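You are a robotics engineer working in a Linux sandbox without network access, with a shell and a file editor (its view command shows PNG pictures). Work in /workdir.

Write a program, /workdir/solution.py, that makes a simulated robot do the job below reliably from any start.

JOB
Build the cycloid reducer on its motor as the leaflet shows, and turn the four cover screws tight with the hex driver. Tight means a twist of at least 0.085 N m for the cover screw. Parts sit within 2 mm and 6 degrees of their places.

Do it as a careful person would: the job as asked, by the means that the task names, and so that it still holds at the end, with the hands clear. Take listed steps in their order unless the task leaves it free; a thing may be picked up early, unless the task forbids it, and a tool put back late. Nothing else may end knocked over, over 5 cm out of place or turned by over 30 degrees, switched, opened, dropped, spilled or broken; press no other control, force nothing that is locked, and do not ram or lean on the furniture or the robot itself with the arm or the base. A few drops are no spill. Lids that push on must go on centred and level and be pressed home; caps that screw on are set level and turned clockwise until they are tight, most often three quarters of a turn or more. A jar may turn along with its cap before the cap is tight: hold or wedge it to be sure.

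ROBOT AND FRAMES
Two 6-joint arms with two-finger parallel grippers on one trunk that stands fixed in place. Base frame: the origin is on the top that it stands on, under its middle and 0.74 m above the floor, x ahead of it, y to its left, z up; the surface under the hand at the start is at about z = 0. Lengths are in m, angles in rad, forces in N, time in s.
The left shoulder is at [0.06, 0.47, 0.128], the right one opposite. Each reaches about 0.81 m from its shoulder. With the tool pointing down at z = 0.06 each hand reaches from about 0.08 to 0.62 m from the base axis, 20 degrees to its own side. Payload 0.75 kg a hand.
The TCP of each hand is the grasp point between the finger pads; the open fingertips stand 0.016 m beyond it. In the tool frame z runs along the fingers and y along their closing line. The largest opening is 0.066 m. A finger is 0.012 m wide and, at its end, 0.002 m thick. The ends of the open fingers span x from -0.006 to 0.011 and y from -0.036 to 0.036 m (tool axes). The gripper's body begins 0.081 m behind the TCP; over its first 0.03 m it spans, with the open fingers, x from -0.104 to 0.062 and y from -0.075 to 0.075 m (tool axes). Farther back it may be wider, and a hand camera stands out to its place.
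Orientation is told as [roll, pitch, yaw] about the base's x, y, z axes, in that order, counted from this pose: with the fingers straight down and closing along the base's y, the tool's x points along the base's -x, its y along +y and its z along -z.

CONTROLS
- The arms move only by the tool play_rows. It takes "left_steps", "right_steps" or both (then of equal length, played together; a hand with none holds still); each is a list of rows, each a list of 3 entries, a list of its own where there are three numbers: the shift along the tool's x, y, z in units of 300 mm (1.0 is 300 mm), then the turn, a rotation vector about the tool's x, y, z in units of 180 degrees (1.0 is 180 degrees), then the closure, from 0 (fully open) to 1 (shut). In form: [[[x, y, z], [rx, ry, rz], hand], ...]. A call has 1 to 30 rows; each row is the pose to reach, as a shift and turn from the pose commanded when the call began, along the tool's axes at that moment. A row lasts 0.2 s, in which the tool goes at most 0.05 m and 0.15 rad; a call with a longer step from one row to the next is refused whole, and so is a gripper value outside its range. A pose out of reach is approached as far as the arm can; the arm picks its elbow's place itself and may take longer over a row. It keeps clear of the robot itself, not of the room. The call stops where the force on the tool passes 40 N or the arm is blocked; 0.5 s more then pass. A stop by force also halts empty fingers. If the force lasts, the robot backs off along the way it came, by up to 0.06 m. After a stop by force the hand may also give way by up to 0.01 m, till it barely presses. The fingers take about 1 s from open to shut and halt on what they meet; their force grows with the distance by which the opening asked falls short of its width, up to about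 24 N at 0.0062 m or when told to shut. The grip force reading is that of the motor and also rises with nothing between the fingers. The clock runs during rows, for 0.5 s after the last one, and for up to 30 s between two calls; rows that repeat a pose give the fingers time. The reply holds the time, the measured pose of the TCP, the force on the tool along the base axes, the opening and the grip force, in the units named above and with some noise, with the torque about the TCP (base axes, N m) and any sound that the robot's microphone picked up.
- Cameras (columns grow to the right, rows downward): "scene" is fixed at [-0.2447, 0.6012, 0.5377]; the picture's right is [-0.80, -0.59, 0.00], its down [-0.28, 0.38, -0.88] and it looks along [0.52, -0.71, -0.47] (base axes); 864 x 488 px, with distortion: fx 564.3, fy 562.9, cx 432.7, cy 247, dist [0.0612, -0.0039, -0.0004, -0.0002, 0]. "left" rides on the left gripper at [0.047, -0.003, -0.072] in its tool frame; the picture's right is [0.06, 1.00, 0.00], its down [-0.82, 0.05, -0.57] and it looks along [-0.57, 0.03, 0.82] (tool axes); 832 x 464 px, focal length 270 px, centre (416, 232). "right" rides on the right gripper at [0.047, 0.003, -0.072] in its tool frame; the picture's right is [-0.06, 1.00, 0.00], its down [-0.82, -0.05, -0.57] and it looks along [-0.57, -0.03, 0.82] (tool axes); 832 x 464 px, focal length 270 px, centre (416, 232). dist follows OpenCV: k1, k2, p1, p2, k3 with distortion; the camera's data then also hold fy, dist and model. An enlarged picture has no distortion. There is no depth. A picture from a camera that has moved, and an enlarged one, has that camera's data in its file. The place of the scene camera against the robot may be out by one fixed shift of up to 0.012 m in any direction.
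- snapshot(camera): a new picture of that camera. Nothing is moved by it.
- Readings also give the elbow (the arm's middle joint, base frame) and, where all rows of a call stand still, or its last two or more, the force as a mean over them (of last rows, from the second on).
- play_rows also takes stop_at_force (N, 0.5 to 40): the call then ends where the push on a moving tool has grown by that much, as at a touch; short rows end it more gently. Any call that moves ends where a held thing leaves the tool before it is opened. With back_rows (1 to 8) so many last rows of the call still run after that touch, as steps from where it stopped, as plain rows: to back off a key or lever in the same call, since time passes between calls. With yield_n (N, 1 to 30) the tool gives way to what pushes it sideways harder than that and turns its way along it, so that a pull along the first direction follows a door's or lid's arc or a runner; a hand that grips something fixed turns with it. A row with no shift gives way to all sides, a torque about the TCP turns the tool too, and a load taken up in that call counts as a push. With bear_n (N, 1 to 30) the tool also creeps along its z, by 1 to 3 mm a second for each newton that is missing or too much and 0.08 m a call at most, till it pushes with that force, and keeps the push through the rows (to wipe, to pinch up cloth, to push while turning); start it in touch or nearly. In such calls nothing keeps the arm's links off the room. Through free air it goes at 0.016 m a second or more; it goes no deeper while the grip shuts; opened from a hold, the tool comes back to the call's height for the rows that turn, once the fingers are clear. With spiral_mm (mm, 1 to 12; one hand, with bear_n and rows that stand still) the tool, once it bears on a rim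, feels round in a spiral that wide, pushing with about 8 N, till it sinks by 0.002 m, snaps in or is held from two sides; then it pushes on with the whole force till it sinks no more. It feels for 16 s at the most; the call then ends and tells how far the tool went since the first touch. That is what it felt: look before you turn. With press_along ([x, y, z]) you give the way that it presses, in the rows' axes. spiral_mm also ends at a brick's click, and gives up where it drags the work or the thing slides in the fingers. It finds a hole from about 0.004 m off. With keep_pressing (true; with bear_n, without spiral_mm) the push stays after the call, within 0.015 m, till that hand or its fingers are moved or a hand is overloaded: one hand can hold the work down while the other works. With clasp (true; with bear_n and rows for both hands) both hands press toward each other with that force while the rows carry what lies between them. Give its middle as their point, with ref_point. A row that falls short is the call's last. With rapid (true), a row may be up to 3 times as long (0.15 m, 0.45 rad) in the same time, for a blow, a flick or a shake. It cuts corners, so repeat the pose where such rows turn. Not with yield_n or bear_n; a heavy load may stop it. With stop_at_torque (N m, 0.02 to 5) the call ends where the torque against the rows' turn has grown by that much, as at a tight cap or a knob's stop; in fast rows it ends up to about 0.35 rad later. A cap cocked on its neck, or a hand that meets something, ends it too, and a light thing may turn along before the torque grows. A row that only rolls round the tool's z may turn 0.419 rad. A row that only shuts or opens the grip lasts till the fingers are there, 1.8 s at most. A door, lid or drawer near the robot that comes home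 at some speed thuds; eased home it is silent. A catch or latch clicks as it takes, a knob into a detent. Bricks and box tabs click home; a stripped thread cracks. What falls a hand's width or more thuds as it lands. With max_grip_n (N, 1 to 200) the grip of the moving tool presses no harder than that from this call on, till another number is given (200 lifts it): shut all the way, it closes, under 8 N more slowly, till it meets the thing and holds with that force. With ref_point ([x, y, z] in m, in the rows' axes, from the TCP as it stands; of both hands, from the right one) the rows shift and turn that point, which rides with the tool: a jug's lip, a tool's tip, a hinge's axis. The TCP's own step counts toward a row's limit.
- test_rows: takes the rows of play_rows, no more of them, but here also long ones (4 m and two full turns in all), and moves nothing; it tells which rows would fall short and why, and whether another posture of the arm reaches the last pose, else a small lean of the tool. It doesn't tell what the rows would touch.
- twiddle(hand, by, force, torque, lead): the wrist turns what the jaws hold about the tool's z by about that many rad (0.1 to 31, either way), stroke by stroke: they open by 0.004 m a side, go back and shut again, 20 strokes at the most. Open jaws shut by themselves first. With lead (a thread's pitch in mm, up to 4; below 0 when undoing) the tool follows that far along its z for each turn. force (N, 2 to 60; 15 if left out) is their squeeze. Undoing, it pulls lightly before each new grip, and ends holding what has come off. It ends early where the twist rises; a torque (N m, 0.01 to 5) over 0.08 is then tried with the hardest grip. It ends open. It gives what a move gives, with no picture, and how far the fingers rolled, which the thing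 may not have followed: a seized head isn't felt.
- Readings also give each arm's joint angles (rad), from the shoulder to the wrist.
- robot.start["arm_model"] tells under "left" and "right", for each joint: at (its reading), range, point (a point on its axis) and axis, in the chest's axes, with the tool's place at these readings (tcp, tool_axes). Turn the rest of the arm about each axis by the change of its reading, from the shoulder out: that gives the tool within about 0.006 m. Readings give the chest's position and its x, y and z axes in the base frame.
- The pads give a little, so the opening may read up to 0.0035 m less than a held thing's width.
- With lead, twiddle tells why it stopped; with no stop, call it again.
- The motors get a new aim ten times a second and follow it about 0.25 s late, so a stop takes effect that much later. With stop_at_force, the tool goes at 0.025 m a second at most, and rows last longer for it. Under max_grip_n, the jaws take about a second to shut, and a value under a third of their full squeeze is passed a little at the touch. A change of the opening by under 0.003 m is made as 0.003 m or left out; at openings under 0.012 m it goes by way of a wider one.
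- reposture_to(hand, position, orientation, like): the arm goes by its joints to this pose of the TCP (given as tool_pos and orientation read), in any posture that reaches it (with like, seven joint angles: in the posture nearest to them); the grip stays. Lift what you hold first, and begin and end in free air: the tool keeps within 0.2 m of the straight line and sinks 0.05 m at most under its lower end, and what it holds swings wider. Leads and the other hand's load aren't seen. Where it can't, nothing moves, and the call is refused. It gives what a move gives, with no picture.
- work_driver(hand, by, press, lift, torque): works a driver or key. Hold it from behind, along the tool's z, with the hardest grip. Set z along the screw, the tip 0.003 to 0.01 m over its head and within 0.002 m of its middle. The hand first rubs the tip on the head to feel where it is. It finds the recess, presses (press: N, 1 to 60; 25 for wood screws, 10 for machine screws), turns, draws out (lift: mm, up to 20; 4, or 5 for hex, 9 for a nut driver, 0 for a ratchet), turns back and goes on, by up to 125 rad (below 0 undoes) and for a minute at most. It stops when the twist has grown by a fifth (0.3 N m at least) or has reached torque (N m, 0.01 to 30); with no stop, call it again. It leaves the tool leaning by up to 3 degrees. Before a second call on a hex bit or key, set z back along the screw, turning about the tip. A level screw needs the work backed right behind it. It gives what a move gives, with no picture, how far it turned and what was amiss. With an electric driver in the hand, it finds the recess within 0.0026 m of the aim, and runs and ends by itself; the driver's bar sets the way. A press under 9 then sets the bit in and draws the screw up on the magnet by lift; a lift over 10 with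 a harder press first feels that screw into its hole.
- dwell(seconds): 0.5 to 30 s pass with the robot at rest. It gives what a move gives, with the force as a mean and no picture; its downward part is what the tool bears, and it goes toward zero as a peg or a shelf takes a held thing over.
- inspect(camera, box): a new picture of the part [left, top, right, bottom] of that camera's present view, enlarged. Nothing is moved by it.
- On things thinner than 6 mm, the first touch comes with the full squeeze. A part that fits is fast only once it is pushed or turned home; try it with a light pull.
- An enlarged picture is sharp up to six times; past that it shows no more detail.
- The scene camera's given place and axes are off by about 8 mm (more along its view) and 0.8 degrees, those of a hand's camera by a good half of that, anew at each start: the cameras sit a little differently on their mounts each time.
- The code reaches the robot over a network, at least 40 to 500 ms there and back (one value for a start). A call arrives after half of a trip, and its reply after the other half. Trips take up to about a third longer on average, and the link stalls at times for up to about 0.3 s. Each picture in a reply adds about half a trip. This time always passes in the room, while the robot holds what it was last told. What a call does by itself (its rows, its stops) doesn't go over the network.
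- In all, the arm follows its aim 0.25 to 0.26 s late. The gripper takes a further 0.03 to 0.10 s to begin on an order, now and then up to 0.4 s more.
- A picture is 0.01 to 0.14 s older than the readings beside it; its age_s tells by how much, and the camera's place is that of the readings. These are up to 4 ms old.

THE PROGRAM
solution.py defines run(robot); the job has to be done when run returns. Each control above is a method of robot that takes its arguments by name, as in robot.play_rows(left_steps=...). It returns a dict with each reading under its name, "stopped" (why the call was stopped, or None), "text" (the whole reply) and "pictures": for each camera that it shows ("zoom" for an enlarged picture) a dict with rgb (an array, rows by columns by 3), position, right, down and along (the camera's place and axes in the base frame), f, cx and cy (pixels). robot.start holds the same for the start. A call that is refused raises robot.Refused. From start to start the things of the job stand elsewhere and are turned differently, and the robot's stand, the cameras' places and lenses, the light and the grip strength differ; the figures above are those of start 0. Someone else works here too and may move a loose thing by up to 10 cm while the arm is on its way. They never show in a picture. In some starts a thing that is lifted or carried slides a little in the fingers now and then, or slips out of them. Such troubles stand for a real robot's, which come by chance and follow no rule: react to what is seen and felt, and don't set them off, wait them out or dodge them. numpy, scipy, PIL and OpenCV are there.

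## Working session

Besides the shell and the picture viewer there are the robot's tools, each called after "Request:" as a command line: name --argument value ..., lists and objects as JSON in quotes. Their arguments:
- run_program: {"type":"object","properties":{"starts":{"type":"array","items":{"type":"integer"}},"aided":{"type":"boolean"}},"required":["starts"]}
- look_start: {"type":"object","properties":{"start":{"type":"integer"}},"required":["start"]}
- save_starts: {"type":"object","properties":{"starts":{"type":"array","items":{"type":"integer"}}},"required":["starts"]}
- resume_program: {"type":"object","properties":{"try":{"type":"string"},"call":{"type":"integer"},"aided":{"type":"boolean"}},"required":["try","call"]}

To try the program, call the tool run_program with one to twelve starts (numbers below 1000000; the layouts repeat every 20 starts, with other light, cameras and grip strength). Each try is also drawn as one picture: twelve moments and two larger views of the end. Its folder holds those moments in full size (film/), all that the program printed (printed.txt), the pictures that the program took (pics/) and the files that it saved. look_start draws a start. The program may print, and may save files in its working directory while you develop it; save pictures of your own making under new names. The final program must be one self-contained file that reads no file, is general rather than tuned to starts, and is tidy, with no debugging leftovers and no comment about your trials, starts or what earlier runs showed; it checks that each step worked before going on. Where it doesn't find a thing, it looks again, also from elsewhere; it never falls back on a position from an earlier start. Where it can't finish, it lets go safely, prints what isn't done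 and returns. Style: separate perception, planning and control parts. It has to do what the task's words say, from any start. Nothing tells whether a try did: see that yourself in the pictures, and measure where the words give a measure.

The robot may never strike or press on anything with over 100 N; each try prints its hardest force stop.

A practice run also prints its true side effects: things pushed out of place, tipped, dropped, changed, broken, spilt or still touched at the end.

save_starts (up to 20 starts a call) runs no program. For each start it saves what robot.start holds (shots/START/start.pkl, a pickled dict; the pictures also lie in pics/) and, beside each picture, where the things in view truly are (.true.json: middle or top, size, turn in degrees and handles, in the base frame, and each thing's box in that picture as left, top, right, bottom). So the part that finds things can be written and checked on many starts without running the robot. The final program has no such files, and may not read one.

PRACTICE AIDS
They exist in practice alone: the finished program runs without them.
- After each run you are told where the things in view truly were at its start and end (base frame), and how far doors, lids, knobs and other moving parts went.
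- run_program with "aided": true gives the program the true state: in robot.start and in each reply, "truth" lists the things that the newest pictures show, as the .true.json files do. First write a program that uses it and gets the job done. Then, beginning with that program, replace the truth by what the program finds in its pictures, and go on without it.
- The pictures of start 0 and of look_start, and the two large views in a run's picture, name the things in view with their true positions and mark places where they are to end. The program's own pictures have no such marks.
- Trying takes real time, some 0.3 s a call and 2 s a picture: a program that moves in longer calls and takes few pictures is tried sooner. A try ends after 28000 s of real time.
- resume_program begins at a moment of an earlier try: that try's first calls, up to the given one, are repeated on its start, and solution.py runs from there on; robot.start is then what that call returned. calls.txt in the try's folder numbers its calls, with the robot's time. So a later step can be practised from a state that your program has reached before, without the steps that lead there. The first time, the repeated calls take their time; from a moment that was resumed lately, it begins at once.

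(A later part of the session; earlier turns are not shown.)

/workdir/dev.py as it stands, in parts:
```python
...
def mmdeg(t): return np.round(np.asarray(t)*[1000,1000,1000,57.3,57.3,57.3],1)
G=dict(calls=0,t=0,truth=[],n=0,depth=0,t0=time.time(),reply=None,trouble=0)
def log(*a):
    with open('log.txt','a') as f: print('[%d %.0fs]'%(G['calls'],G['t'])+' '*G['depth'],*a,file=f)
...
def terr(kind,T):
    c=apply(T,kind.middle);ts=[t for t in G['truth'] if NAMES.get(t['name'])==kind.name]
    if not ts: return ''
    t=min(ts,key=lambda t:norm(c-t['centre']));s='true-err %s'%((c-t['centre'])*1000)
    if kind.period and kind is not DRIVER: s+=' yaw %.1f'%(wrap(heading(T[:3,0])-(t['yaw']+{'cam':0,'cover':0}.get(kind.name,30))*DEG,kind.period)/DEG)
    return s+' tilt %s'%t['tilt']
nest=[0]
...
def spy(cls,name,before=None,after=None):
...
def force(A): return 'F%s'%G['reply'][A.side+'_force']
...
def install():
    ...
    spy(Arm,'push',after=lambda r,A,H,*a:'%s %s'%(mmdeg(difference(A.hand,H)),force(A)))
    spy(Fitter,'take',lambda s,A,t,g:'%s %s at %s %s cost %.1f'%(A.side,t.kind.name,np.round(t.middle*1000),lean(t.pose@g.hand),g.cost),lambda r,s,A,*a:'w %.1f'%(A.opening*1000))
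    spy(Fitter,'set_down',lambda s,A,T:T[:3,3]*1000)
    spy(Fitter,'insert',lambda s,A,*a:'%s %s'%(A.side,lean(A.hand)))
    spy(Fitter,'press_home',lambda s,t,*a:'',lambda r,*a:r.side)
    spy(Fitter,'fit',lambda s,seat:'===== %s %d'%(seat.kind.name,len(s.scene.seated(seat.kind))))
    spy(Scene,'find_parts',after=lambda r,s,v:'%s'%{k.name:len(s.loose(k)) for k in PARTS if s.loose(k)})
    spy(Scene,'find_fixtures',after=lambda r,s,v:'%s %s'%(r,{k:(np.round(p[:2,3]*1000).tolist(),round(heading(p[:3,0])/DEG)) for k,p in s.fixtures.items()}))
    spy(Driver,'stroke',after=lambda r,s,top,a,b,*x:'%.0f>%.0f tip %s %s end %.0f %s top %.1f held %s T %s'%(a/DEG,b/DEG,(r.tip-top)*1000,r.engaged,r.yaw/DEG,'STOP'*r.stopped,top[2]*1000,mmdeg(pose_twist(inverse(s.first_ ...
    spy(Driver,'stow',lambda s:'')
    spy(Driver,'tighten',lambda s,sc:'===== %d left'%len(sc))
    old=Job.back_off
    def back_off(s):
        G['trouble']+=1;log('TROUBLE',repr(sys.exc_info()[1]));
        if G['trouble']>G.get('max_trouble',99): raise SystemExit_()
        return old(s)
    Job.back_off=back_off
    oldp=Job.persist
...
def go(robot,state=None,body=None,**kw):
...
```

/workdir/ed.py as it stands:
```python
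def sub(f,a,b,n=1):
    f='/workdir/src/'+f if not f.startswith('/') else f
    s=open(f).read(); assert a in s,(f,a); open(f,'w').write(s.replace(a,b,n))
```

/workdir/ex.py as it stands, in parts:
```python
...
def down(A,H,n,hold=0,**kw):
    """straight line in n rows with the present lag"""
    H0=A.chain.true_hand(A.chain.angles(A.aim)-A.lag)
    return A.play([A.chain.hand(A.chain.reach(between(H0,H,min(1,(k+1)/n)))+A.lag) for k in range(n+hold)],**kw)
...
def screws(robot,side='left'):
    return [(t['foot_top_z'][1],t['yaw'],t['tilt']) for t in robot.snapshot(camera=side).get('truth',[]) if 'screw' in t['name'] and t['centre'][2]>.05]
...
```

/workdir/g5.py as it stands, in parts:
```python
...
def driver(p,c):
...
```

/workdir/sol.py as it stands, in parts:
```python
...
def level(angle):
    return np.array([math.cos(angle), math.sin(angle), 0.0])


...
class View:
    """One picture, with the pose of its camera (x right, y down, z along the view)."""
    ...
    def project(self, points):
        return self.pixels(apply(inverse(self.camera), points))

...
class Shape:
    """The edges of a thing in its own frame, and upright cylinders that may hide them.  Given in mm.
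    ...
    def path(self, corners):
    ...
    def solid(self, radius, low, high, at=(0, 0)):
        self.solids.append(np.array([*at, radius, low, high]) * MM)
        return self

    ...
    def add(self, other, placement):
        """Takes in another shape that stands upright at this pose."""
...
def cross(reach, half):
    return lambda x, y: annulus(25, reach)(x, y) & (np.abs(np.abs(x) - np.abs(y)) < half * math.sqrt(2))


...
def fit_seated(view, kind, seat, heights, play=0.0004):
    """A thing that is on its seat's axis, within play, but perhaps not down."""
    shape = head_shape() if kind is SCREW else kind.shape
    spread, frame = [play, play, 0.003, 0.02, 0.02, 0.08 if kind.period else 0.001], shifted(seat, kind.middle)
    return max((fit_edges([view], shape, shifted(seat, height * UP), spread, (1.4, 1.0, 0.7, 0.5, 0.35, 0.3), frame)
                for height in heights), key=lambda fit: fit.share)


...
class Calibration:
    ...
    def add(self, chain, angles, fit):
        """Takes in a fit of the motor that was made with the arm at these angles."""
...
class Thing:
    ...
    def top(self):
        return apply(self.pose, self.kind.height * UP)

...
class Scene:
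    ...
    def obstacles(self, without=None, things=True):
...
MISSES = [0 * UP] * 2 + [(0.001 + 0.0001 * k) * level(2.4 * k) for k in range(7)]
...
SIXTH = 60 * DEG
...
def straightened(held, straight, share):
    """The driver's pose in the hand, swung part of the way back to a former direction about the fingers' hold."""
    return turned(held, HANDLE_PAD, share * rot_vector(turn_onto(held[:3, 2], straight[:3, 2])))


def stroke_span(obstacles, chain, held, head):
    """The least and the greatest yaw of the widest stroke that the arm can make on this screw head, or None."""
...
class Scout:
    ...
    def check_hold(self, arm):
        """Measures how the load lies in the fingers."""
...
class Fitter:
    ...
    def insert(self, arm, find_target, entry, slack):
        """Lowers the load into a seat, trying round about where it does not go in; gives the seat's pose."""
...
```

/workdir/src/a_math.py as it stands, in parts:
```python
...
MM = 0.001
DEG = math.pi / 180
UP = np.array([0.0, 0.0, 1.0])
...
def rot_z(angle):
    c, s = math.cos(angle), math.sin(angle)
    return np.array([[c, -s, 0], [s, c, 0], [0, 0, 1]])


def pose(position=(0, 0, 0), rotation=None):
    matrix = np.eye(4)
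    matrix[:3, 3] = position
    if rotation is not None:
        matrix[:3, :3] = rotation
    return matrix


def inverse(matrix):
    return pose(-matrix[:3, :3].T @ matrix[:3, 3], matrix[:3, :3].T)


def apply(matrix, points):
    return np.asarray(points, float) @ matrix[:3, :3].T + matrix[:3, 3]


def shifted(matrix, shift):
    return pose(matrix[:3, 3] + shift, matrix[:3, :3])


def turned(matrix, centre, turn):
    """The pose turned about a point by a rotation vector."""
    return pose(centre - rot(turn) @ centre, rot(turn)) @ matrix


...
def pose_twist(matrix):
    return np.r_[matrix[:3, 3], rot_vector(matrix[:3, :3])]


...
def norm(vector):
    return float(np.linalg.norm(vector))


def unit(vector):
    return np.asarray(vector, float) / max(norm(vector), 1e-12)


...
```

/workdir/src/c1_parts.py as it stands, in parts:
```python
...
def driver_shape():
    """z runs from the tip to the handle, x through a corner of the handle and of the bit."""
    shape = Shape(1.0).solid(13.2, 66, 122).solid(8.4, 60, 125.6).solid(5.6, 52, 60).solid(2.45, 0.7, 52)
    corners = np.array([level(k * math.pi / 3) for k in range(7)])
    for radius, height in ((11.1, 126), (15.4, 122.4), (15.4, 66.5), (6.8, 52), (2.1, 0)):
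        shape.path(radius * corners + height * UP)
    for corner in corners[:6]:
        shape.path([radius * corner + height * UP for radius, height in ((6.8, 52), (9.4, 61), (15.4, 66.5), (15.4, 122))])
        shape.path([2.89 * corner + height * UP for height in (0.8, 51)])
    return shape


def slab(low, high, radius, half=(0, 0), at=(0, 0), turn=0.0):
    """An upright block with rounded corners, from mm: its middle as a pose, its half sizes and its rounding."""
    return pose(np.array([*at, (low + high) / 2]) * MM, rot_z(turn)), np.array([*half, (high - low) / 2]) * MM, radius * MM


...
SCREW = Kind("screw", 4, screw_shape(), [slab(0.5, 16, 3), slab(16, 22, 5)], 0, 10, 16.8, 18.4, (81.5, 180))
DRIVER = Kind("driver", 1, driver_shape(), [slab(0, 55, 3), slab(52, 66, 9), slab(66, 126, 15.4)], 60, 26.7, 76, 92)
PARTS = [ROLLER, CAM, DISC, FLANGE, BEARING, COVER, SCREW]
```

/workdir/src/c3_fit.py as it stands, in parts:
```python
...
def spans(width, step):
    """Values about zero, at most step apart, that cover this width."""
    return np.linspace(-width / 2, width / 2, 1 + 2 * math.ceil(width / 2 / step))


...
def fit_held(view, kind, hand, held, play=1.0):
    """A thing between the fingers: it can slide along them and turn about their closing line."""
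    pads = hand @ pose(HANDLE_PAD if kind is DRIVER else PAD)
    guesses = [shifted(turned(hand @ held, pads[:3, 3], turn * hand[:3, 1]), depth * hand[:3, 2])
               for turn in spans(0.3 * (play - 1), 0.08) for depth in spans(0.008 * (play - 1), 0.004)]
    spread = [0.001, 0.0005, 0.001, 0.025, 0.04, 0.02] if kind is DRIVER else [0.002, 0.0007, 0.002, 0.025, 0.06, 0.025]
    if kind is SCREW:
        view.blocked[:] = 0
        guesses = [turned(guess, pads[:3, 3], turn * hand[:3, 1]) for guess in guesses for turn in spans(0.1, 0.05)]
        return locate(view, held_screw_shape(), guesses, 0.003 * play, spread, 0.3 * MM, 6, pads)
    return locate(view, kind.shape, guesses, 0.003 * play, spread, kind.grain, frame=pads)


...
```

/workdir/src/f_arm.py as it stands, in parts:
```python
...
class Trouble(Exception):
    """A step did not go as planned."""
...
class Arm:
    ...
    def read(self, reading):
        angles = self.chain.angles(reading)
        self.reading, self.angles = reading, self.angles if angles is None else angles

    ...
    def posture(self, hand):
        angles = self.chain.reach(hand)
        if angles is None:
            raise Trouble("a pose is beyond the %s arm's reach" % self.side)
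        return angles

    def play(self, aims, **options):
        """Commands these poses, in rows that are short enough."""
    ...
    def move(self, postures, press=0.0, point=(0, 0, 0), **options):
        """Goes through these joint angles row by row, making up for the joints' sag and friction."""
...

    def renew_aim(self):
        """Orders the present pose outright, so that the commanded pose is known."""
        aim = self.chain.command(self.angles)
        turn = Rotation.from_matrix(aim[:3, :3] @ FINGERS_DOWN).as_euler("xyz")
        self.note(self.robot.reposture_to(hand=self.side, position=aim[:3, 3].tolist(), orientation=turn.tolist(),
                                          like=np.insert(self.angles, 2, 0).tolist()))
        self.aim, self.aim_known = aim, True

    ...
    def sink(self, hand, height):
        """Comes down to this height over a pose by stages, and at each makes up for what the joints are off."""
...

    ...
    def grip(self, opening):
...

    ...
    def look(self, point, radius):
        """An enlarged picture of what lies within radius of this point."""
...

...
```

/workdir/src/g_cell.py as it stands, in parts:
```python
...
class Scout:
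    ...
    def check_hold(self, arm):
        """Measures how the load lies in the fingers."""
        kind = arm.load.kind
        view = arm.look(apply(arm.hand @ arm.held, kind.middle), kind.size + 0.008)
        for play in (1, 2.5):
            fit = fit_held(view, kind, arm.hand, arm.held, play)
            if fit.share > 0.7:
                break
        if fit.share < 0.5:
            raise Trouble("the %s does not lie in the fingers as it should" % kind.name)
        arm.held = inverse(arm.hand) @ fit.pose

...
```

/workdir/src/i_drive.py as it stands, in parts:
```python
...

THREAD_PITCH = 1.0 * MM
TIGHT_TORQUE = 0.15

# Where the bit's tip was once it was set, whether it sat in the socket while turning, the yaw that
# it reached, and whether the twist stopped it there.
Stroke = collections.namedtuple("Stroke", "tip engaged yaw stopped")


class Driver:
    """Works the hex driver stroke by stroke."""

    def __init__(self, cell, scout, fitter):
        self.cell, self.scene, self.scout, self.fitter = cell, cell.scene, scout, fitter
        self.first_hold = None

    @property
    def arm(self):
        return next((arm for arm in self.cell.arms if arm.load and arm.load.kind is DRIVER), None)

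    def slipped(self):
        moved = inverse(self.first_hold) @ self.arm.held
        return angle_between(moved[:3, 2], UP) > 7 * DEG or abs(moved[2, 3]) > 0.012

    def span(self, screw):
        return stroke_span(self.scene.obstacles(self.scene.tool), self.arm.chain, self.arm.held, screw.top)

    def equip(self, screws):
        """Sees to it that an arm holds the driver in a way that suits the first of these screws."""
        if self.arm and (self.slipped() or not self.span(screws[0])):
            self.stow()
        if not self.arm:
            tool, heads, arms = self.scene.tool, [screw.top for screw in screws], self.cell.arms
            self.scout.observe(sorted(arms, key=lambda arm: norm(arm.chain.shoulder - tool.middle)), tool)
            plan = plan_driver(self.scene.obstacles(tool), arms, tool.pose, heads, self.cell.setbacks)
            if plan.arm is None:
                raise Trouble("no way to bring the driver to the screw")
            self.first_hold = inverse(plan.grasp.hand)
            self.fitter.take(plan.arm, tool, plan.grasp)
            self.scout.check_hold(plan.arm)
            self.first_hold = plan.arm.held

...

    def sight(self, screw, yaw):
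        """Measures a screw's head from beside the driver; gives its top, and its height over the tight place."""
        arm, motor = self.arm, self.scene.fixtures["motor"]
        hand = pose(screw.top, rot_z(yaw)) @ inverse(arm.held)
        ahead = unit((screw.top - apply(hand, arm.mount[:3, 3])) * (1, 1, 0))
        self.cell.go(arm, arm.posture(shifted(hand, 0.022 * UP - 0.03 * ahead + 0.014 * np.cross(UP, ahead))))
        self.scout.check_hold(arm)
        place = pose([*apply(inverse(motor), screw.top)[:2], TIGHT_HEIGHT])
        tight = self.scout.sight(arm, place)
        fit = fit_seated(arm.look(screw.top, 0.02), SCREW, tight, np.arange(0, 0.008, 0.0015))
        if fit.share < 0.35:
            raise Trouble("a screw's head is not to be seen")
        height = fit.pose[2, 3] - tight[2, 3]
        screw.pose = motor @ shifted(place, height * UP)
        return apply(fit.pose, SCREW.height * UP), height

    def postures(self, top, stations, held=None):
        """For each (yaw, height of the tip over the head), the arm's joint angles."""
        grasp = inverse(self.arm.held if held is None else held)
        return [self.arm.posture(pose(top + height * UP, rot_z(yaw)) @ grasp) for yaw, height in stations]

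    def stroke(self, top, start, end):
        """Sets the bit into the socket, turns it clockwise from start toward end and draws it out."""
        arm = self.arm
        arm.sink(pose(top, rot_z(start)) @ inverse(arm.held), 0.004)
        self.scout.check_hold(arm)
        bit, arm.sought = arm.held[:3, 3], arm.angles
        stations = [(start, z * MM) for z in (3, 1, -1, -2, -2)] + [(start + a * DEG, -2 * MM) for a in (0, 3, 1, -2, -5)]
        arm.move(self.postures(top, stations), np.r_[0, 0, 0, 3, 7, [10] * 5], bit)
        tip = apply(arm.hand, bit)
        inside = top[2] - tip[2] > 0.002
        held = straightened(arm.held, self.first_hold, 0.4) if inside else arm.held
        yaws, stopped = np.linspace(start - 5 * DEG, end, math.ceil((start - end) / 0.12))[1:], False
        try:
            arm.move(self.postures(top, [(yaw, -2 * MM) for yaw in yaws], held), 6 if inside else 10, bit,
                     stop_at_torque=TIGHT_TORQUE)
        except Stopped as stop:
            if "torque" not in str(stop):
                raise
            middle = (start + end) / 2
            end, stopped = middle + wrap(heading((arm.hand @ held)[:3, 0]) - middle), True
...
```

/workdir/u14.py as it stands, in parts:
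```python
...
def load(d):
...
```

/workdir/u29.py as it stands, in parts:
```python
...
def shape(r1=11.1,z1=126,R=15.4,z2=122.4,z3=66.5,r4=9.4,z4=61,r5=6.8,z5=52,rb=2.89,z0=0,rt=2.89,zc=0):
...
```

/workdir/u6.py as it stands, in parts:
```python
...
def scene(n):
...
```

```bash
cd /workdir && cat src/a_math.py | sed -n 1,118p | grep -n "^def \|^[A-Z]" ; cat > /tmp/e1.py <<'E'
from ed import sub
s=open('/workdir/src/i_drive.py').read()
head=s[:s.index('THREAD_PITCH')]
body='''THREAD_PITCH = 1.0 * MM
SOCKET_DEPTH = 3.6 * MM
SOCKET_PLAY = 4 * DEG
TIGHT_TORQUE = 0.12


class Socket:
    """What is known of the socket in a screw's head: where its rim is, how far it has yet to go down,
    and a yaw at which the bit fits it (or None)."""

    def __init__(self, top, height):
        self.top, self.end, self.yaw = top, top[2] - height, None

    def holds(self, tip):
        return self.top[2] - tip[2] > SOCKET_DEPTH - 0.0014

    def learn(self, pecked, sunk):
        """Takes in where the bit's tip was when it was set down, and when it was found to be inside."""
        rise = sunk[2] + SOCKET_DEPTH - self.top[2]
        self.top = self.top + (*(0.4 * (pecked - self.top)[:2]), rise * (0.3 if rise > 0 else 0.7))

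    def follow(self, start, end):
        self.top, self.yaw = self.top - (start - end) / (2 * math.pi) * THREAD_PITCH * UP, end + SOCKET_PLAY


class Driver:
    """Works the hex driver stroke by stroke."""

    def __init__(self, cell, scout, fitter):
        self.cell, self.scene, self.scout, self.fitter = cell, cell.scene, scout, fitter
        self.first_hold = None

    @property
    def arm(self):
        return next((arm for arm in self.cell.arms if arm.load and arm.load.kind is DRIVER), None)

    @property
    def tip(self):
        return apply(self.arm.hand, self.arm.held[:3, 3])

    def slipped(self):
        moved = pose_twist(inverse(self.first_hold) @ self.arm.held)
        return norm(moved[3:]) > 8 * DEG or abs(moved[2]) > 0.01

    def span(self, screw):
        return stroke_span(self.scene.obstacles(self.scene.tool), self.arm.chain, self.arm.held, screw.top)

'''+s[s.index('    def equip'):s.index('    def sight')]+'''    def sight(self, screw, yaw):
        """Measures a screw's head from beside the driver."""
        arm, motor = self.arm, self.scene.fixtures["motor"]
        hand = pose(screw.top, rot_z(yaw)) @ inverse(arm.held)
        ahead = unit((screw.top - apply(hand, arm.mount[:3, 3])) * (1, 1, 0))
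        self.cell.go(arm, arm.posture(shifted(hand, 0.022 * UP - 0.03 * ahead + 0.014 * np.cross(UP, ahead))))
        self.scout.check_hold(arm)
        place = pose([*apply(inverse(motor), screw.top)[:2], TIGHT_HEIGHT])
        tight = self.scout.sight(arm, place)
        fit = fit_seated(arm.look(screw.top, 0.02), SCREW, tight, np.arange(0, 0.008, 0.0015))
        if fit.share < 0.35:
            raise Trouble("a screw's head is not to be seen")
        height = fit.pose[2, 3] - tight[2, 3]
        screw.pose = motor @ shifted(place, height * UP)
        return Socket(apply(fit.pose, SCREW.height * UP), height)

    def guide(self, top, stations, press=0.0, straighten=0.0, **options):
        """Takes the bit through stations, each a yaw and the height (mm) of its tip over a point.

        With straighten, the hand leans so as to undo that share of the driver's slip in the fingers.
        """
        arm = self.arm
        grasp = inverse(straightened(arm.held, self.first_hold, straighten))
        arm.move([arm.posture(pose(top + height * MM * UP, rot_z(yaw)) @ grasp) for yaw, height in stations],
                 press, arm.held[:3, 3], **options)

    def peck(self, top, yaw):
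        """Presses the bit onto the head and turns it through the play about this yaw."""
        arm = self.arm
        arm.sink(pose(top, rot_z(yaw + 8 * DEG)) @ inverse(arm.held), 0.004)
        self.scout.check_hold(arm)
        arm.sought = arm.angles
        stations = [(yaw + 8 * DEG, z) for z in (3, 1, -1, -2, -2)] + [(yaw + a * DEG, -2) for a in (6, 4, 2, 0, -1)]
        self.guide(top, stations, np.r_[0, 0, 0, 3, 7, [10] * 5])

    def turn(self, socket, start, end, press, straighten=0.0):
        """Turns clockwise, gently near the end of the thread; True if the screw stopped the hand or wrung the grip."""
        pace, opening = 0.06 if socket.top[2] - socket.end < 0.0015 else 0.125, self.arm.opening
        yaws = np.linspace(start, end, math.ceil((start - end) / pace) + 1)[1:]
        try:
            self.guide(socket.top, [(yaw, -2) for yaw in yaws], press, straighten, stop_at_torque=TIGHT_TORQUE)
        except Stopped as stop:
            if "torque" not in str(stop):
                raise
            return True
        return self.arm.opening > opening + 0.001

    def resists(self):
        """After a stop: eases off, tries the screw once more and draws the bit out; True if it stopped the hand again."""
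        arm, tip, stopped = self.arm, self.tip, False
        arm.nudge([turned(pose(-0.002 * UP), tip, a * DEG * UP) for a in (4, 8, 12)])
        try:
            arm.nudge([turned(pose(), tip, -a * DEG * UP) for a in range(2, 32, 2)], stop_at_torque=TIGHT_TORQUE)
        except Stopped as stop:
            stopped = "torque" in str(stop)
        arm.nudge([turned(pose(z * MM * UP), tip, 9 * DEG * UP) for z in (0, 0, 4, 8, 12, 18, 26, 35)])
        arm.renew_aim()
        return stopped

    def stroke(self, socket, miss, start, end):
        """Sets the bit in and turns it from start toward end; gives the yaw reached, and whether the screw stopped it.

        A bit that stays on the head is turned by one side of the hexagon, unless it was thought to fit as it is.
        """
        known, socket.yaw = socket.yaw is not None, None
        self.peck(socket.top + miss, start)
        pecked, yaw, stopped = self.tip, start - DEG, False
        if not socket.holds(pecked) and not known:
            yaw = max(start - SIXTH, end)
            stopped = self.turn(Socket(socket.top + miss, socket.top[2] - socket.end), start - DEG, yaw, 10)
        if socket.holds(self.tip) and not stopped:
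            socket.learn(pecked, self.tip)
            stopped = yaw > end and self.turn(socket, yaw, end, 6, 1.0)
            socket.follow(yaw, end)
            yaw = end
        return yaw, stopped

    def work(self, socket, low, high):
        """Makes strokes between these yaws for as long as that goes well; True once the screw resists."""
        arm, start, misses = self.arm, high, 0
        self.cell.go(arm, arm.posture(pose(socket.top + 0.016 * UP, rot_z(start + 8 * DEG)) @ inverse(arm.held)))
        for _ in range(50):
            yaw, stopped = self.stroke(socket, MISSES[misses], start, low)
            if stopped:
                return self.resists()
            misses = 0 if socket.yaw is not None else misses + 1
            start = high - (high - socket.yaw) % SIXTH if socket.yaw is not None else start
            back = np.linspace(yaw + SOCKET_PLAY, start + 8 * DEG, math.ceil((start - yaw) / 0.135) + 2)
            stations = [(back[0], z) for z in (-2, -2, 2, 6, 10)] + [(yaw, 15) for yaw in back]
            self.guide(socket.top, stations, np.r_[4, np.zeros(len(stations) - 1)])
            if misses == len(MISSES) or self.slipped():
                break
        return False

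    def tighten(self, screws):
        """Turns the first of these screws till it stops the hand and its head is seen to be down."""
        screw, stopped = screws[0], False
        for _ in range(8):
            self.equip(screws)
            span = self.span(screw)
            if not span:
                raise Trouble("no room to turn the driver")
            socket = self.sight(screw, span[1])
            if stopped and socket.top[2] - socket.end < 0.0015:
                screw.tight = True
                return
            stopped = self.work(socket, *span)
        raise Trouble("a screw does not get tight")


'''
open('/workdir/src/i_drive.py','w').write(head+body)
sub('f_arm.py','''    def renew_aim(self):''','''    def nudge(self, motions, **options):
        """Moves the hand by these motions of the base frame, wherever the commanded pose may be."""
        self.play([self.aim @ inverse(self.hand) @ motion @ self.hand for motion in motions], **options)
        self.sought = self.angles

    def renew_aim(self):''')
E
python3 - <<'E'
import sys; sys.path.insert(0,'/workdir'); exec(open('/tmp/e1.py').read())
E
grep -n -A4 "^def turned\|^def between\|^def difference" src/a_math.py
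```

```text
15:MM = 0.001
16:DEG = math.pi / 180
17:UP = np.array([0.0, 0.0, 1.0])
18:FINGERS_DOWN = np.diag([-1.0, 1.0, -1.0])
19:PAD = np.array([3.0, 0, 14.0]) * MM
20:HANDLE_PAD = np.array([2.0, 0, 4.0]) * MM
21:YAWS = np.arange(24) * 15 * DEG
24:def rot(vector):
28:def rot_vector(matrix):
32:def rot_y(angle):
37:def rot_z(angle):
42:def pose(position=(0, 0, 0), rotation=None):
50:def inverse(matrix):
54:def apply(matrix, points):
58:def shifted(matrix, shift):
62:def turned(matrix, centre, turn):
67:def twist_pose(twist):
71:def pose_twist(matrix):
75:def difference(goal, start):
80:def between(start, goal, share):
85:def norm(vector):
89:def unit(vector):
93:def wrap(angle, period=2 * math.pi):
97:def heading(vector):
101:def level(angle):
105:def angle_between(a, b):
109:def turn_onto(a, b):
114:def hand_rotation(yaw, pitch=0.0):
62:def turned(matrix, centre, turn):
63-    """The pose turned about a point by a rotation vector."""
64-    return pose(centre - rot(turn) @ centre, rot(turn)) @ matrix
65-
66-
--
75:def difference(goal, start):
76-    """Shift and turn from one pose to another, along the axes of the frame they are given in."""
77-    return np.r_[goal[:3, 3] - start[:3, 3], rot_vector(goal[:3, :3] @ start[:3, :3].T)]
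78-
79-
80:def between(start, goal, share):
81-    step = difference(goal, start) * share
82-    return pose(start[:3, 3] + step[:3], rot(step[3:]) @ start[:3, :3])
83-
84-
```

```bash
cd /workdir && cat > /tmp/e2.py <<'E'
from ed import sub
s=open('/workdir/src/i_drive.py').read()
new='''    def turn(self, socket, miss, start, end, press, straighten=0.0):
        """Turns clockwise, gently near the end of the thread; True if the twist stopped the hand."""
        yaws = np.linspace(start, end, math.ceil((start - end) / (0.06 if socket.nearly_down else 0.125)) + 1)[1:]
        return twist_stops(self.guide, socket.top + miss, [(yaw, -2) for yaw in yaws], press, straighten)

    def stroke(self, socket, miss, start, end):
        """Sets the bit in and turns it from start toward end; gives the yaw reached, and whether the twist stopped it.

        A bit that stays on the head is turned by one side of the hexagon, unless it was thought to fit as it is.
        """
        known, socket.yaw = socket.yaw is not None, None
        self.peck(socket.top + miss, start)
        pecked, yaw, stopped = self.tip, start - DEG, False
        if not socket.holds(pecked) and not known:
            yaw = max(start - SIXTH, end)
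            stopped = self.turn(socket, miss, start - DEG, yaw, 10)
        if socket.holds(self.tip) and not stopped:
            socket.learn(pecked, self.tip)
            stopped = yaw > end and self.turn(socket, 0, yaw, end, 6, 1.0)
            socket.follow(yaw, end)
            yaw = end
        return yaw, stopped

    def resists(self):
        """Eases off and tries the screw again; True if the twist stops the hand once more."""
        arm, tip = self.arm, self.tip
        arm.nudge([turned(pose(-0.002 * UP), tip, a * DEG * UP) for a in (3, 6, 6)])
        return twist_stops(arm.nudge, [turned(pose(), tip, -a * DEG * UP) for a in range(2, 28, 2)])

    def withdraw(self):
        """Takes the twist off the bit and lifts it out of the socket."""
        arm, tip = self.arm, self.tip
        arm.nudge([turned(pose(z * MM * UP), tip, SOCKET_PLAY * UP) for z in (0, 0, 4, 8, 12, 18, 26, 35)])
        arm.renew_aim()

    def work(self, socket, low, high):
        """Makes strokes between these yaws for as long as that goes well; True once the screw resists."""
        arm, start, misses = self.arm, high, 0
        self.cell.go(arm, arm.posture(pose(socket.top + 0.016 * UP, rot_z(start + 8 * DEG)) @ inverse(arm.held)))
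        for _ in range(50):
            opening = arm.opening
            yaw, stopped = self.stroke(socket, MISSES[misses], start, low)
            wrung = arm.opening > opening + 0.001
            if stopped or wrung:
                resisted = wrung or self.resists()
                self.withdraw()
                return resisted
            misses, start = (misses + 1, start) if socket.yaw is None else (0, high - (high - socket.yaw) % SIXTH)
            back = np.linspace(yaw + SOCKET_PLAY, start + 8 * DEG, math.ceil((start - yaw) / 0.135) + 2)
            stations = [(back[0], z) for z in (-2, -2, 2, 6, 10, 14)] + [(turn, 15) for turn in back]
            self.guide(socket.top, stations, np.r_[4, np.zeros(len(stations) - 1)], 0.5)
            if misses == len(MISSES) or self.slipped():
                break
        return False

'''
s=s[:s.index('    def turn')]+new+s[s.index('    def tighten'):]
s=s.replace('socket.top[2] - socket.end < 0.0015:','socket.nearly_down:')
s=s.replace('''    def holds(self, tip):''','''    @property
    def nearly_down(self):
        return self.top[2] - self.end < 0.0015

    def holds(self, tip):''')
s=s.replace('''class Socket:''','''def twist_stops(move, *args):
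    """Makes a turning move; True if it ended at the twist of a tight screw."""
    try:
        move(*args, stop_at_torque=TIGHT_TORQUE)
    except Stopped as stop:
        if "torque" not in str(stop):
            raise
        return True
    return False


class Socket:''')
open('/workdir/src/i_drive.py','w').write(s)
sub('c1_parts.py','60, 26.7, 76, 92)','60, 26.7, 76, 80)')
s=open('/workdir/src/c1_parts.py').read()
s=s[:s.index('    shape = Shape(1.0).solid(13.2')]+'''    shape = Shape(1.0).solid(13.1, 67.5, 122).solid(8.1, 61, 125.6).solid(5.6, 52.4, 61).solid(2.3, 1, 52.4)
    corners = np.array([level(k * math.pi / 3) for k in range(7)])
    outline = [(6.9, 52.4), (9.0, 61.1), (15.3, 67.7), (15.3, 122.6), (11.0, 126)]
    for radius, height in outline[:1] + outline[2:]:
        shape.path(radius * corners + height * UP)
    for corner in corners[:6]:
        shape.path([radius * corner + height * UP for radius, height in outline[:-1]])
        shape.path([2.8 * corner + height * UP for height in (0.8, 51)])
    return shape.add(Shape(0.2).path(2.8 * corners), pose())
'''+s[s.index('\n\ndef slab('):]
open('/workdir/src/c1_parts.py','w').write(s)
sub('c3_fit.py','''    spread = [0.001, 0.0005, 0.001, 0.025, 0.04, 0.02] if kind is DRIVER else [0.002, 0.0007, 0.002, 0.025, 0.06, 0.025]
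''','''    spread = [0.002, 0.0007, 0.002, 0.025, 0.06, 0.025]
    if kind is DRIVER:
        guesses = [guess @ pose(rotation=rot_z(turn)) for guess in guesses for turn in spans(0.6 * (play - 1), 0.15)]
        spread = np.array([0.001, 0.0005, 0.001, 0.025, 0.04, 0.025]) * play
''')
sub('g_cell.py','if fit.share > 0.7:\n                break','if fit.share > (0.6 if kind is DRIVER else 0.7):\n                break')
s=open('/workdir/dev.py').read()
a=s.index("    spy(Driver,'stroke'");b=s.index("    spy(Driver,'stow'")
s=s[:a]+'''    def tz(top): return [t['foot_top_z'][1] for t in G['truth'] if t['name']=='cover screw' and norm(np.array(t['centre'][:2])-top[:2])<.018]
    def pk(r,s,top,yaw): G['pk']=(s.tip-top)*1000;return ''
    oldpk=Driver.peck
    def peck(s,top,yaw): oldpk(s,top,yaw);G['pk']=(s.tip-top)*1000
    Driver.peck=peck
    spy(Driver,'stroke',after=lambda r,s,k,m,a,b:'%.0f>%.0f miss %s peck %s end %s %s %s top %s T %s held %s w %.1f'%(a/DEG,r[0]/DEG,m[:2]*1000,G['pk'],(s.tip-k.top)*1000,'in' if k.yaw is not None else 'OUT','STOP'*bool(r[1]),k.top*1000,tz(k.top),mmdeg(pose_twist(inverse(s.first_hold)@s.arm.held)),s.arm.opening*1000))
    spy(Driver,'resists',after=lambda r,s:'%s w %.1f'%(r,s.arm.opening*1000))
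'''+s[b:]
open('/workdir/dev.py','w').write(s)
E
python3 - <<'E'
import sys; sys.path.insert(0,'/workdir'); exec(open('/tmp/e2.py').read())
E
python3 build.py; cat > u31.py <<'E'
from u29 import *
for f in sorted(glob.glob(D+'*held_driver.pkl'))[-16:]:
    n,a,k,P,tr=pickle.load(open(f,'rb'));v,_,hand,held,play=a;t=time.time()
    r=fit_held(v,DRIVER,hand,held,play);G['truth']=tr
    print(f[-19:-16],play,'%.2f/%d'%(r.share,r.count),mmdeg(pose_twist(inverse(P)@r.pose)),terr(DRIVER,r.pose),'%.1f'%(time.time()-t))
E
python3 u31.py; ls runs/052_start7/state*; tail -3 runs/052_start7/calls.txt | cut -c1-150; grep -n " 713\|^713" runs/052_start7/calls.txt | head -3| cut -c1-150
```

```text
173 1 0.72/650 [ 0.1 -0.3 -0.  -0.7 -0.4  0.1] true-err [-5.1 -2.  -0.5] tilt 1 0.1
174 2.5 0.72/650 [ 0.2 -0.4  0.  -0.9 -0.6 -0. ] true-err [-5.1 -2.1 -0.5] tilt 1 0.5
175 1 0.79/652 [-0.4  0.8 -0.1  0.  -0.1 -0.2] true-err [-3.2 -3.1 -0.2] tilt 0 0.0
178 1 0.76/645 [-0.5  0.8 -0.1  0.  -0.1 -0.5] true-err [-3.6 -3.   0.5] tilt 1 0.0
179 1 0.77/650 [ 0.4 -0.7  0.2 -1.3 -0.7  0.2] true-err [-3.6 -2.5 -0.6] tilt 2 0.0
180 1 0.75/658 [-0.1  0.3  0.  -0.4 -0.3 -0.3] true-err [-4.  -3.   0.3] tilt 0 0.0
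181 1 0.50/648 [-0.4  0.1  1.4 -0.8 -0.1 -4.9] true-err [-3.1 -2.3  1.1] tilt 5 0.0
182 2.5 0.72/630 [ 0.3 -0.4  0.3 -1.1 -0.2  6.5] true-err [-3.5 -2.2  0.5] tilt 5 0.5
183 1 0.48/634 [-0.7  2.7 -0.6  1.7  0.4  0.4] true-err [-3.7 -2.2 -1.2] tilt 5 0.0
184 2.5 0.66/601 [ 1.2 -3.7 -2.3 -2.3 -0.2  3.6] true-err [-3.9 -2.6  0.4] tilt 5 0.5
185 1 0.42/654 [ 0.4 -2.6  1.1  0.2  0.8 -8.7] true-err [-5.   2.1  0.1] tilt 5 0.0
186 2.5 0.64/602 [-0.2  0.6  0.3 -0.6  0.2  8.8] true-err [-3.8 -2.2  0.3] tilt 5 0.5
187 1 0.46/634 [-0.4  1.4 -0.1  0.4  0.2  0.3] true-err [-3.9 -1.7 -1.5] tilt 5 0.0
188 2.5 0.65/602 [ 1.1 -3.6 -1.9 -2.1  0.1  4.4] true-err [-4.  -2.2  0. ] tilt 5 0.5
189 1 0.52/627 [-0.2  0.3  0.4 -0.7  0.   0.7] true-err [-3.2 -2.3 -0.4] tilt 5 0.0
190 2.5 0.68/601 [ 1.  -3.4 -1.9 -2.2 -0.1  3.3] true-err [-3.3 -2.7  0.7] tilt 5 0.5
runs/052_start7/state_526.pkl
runs/052_start7/state_557.pkl
runs/052_start7/state_589.pkl
runs/052_start7/state_620.pkl
runs/052_start7/state_713.pkl
1153 1723.9 s play_rows
1154 1725.1 s play_rows
1155 1725.2 s inspect
713:713 985.3 s inspect
```

```bash
cd /workdir && cat > solution.py <<'E'
import sys,os; sys.path.insert(0,'/workdir')
import dev
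from dev import *
N=[0]
def probe(s,tag):
    A=s.arm;v=A.look(apply(A.hand@A.held,DRIVER.middle),DRIVER.size+.008);nest[0]+=1;f=fit_held(v,DRIVER,A.hand,A.held,1);nest[0]-=1
    log('   probe',tag,'%.2f'%f.share,mmdeg(pose_twist(inverse(s.first_hold)@inverse(A.hand)@f.pose)),force(A))
def side(s,tag):
    A=s.arm;r=A.robot;p=r.start['pictures'].get('scene') or r.snapshot(camera='scene')['pictures']['scene'];V=View(p)
    for k,(h,z) in enumerate(((0.063,4.5),(0.0,6))):
        c=V.project(s.tip+h*UP);w=np.array([432,244])/z;c=np.clip(c,w,np.array([864,488])-w)
        v=View(r.inspect(camera='scene',box=[float(x) for x in (*(c-w),*(c+w))])['pictures']['zoom']);pickle.dump((v,A.hand@A.held),open('side_%s_%d.pkl'%(tag,k),'wb'))
old=Driver.turn
def turn(s,*a):
    N[0]+=1
    if N[0]<9: probe(s,'before')
    if N[0] in(1,3,24): side(s,str(N[0]))
    r=old(s,*a)
    if N[0]<9: probe(s,'after')
    return r
Driver.turn=turn
def run(robot):
    dev.go(robot,state='/workdir/runs/052_start7/state_713.pkl',max_trouble=3)
E
```

```text
(no output)
```

Request:
resume_program --try "052_start7" --call 713 --aided true

```text
start 7: the program ran to its end; ended at 2351 s after 797 calls; force stops 0; side effects: cy driver is still touched; picture: runs/053_start7/film.png
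truly, at the start (base frame, m): ring roller middle [0.289, 0.204, 0.008], turned 95.0 degrees; ring roller middle [0.105, 0.031, 0.008], turned 150.0 degrees; ring roller middle [0.254, 0.285, 0.008], turned 132.0 degrees; ring roller middle [0.25, 0.156, 0.008], turned -78.0 degrees; ring roller middle [0.198, -0.041, 0.008], turned 46.0 degrees; ring roller middle [0.399, 0.146, 0.008], turned -45.0 degrees; ring roller middle [0.218, 0.205, 0.008], turned -95.0 degrees; eccentric cam middle [0.174, 0.303, 0.009], turned 152.0 degrees; cycloid disc middle [0.36, 0.274, 0.009], turned -89.0 degrees; output flange middle [0.18, 0.121, 0.025], turned -137.0 degrees; output bearing middle [0.403, -0.097, 0.006], turned -155.0 degrees; reducer cover middle [0.366, -0.41, 0.01], turned -76.0 degrees; cover screw middle [0.342, -0.152, 0.004], turned 65.0 degrees; cover screw middle [0.145, -0.05, 0.004], turned -11.0 degrees; cover screw middle [0.451, -0.193, 0.004], turned 16.0 degrees; cover screw middle [0.262, -0.106, 0.004], turned -166.0 degrees
truly, at the end (base frame, m): ring roller middle [0.301, 0.06, 0.068], turned 82.0 degrees; ring roller middle [0.32, -0.024, 0.068], turned 120.0 degrees; ring roller middle [0.339, 0.06, 0.068], turned -78.0 degrees; ring roller middle [0.354, -0.007, 0.068], turned 14.0 degrees; ring roller middle [0.363, 0.03, 0.068], turned -66.0 degrees; ring roller middle [0.277, 0.03, 0.068], turned -98.0 degrees; cycloid disc middle [0.32, 0.018, 0.069], turned -91.0 degrees; output flange middle [0.32, 0.02, 0.086], turned -149.0 degrees; output bearing middle [0.32, 0.02, 0.088], turned -154.0 degrees; reducer cover middle [0.32, 0.021, 0.096], turned 0.0 degrees; cover screw middle [0.372, -0.032, 0.094], turned 171.0 degrees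; cover screw middle [0.268, 0.072, 0.088], turned -113.0 degrees; cover screw middle [0.372, 0.072, 0.088], turned 120.0 degrees; cover screw middle [0.268, -0.032, 0.094], turned 165.0 degrees; stubby hex driver middle [0.283, -0.203, 0.125], turned 31.0 degrees; leaflet middle [0.579, 0.044, 0.133], turned -89.0 degrees
Trying again, since a pose is beyond the right arm's reach
Trying again, since the driver does not lie in the fingers as it should
Trying again, since a pose is beyond the right arm's reach
Trying again, since the driver does not go in
stopped by dev
calls 1510 sim 2351 real 1750 troubles 4
```

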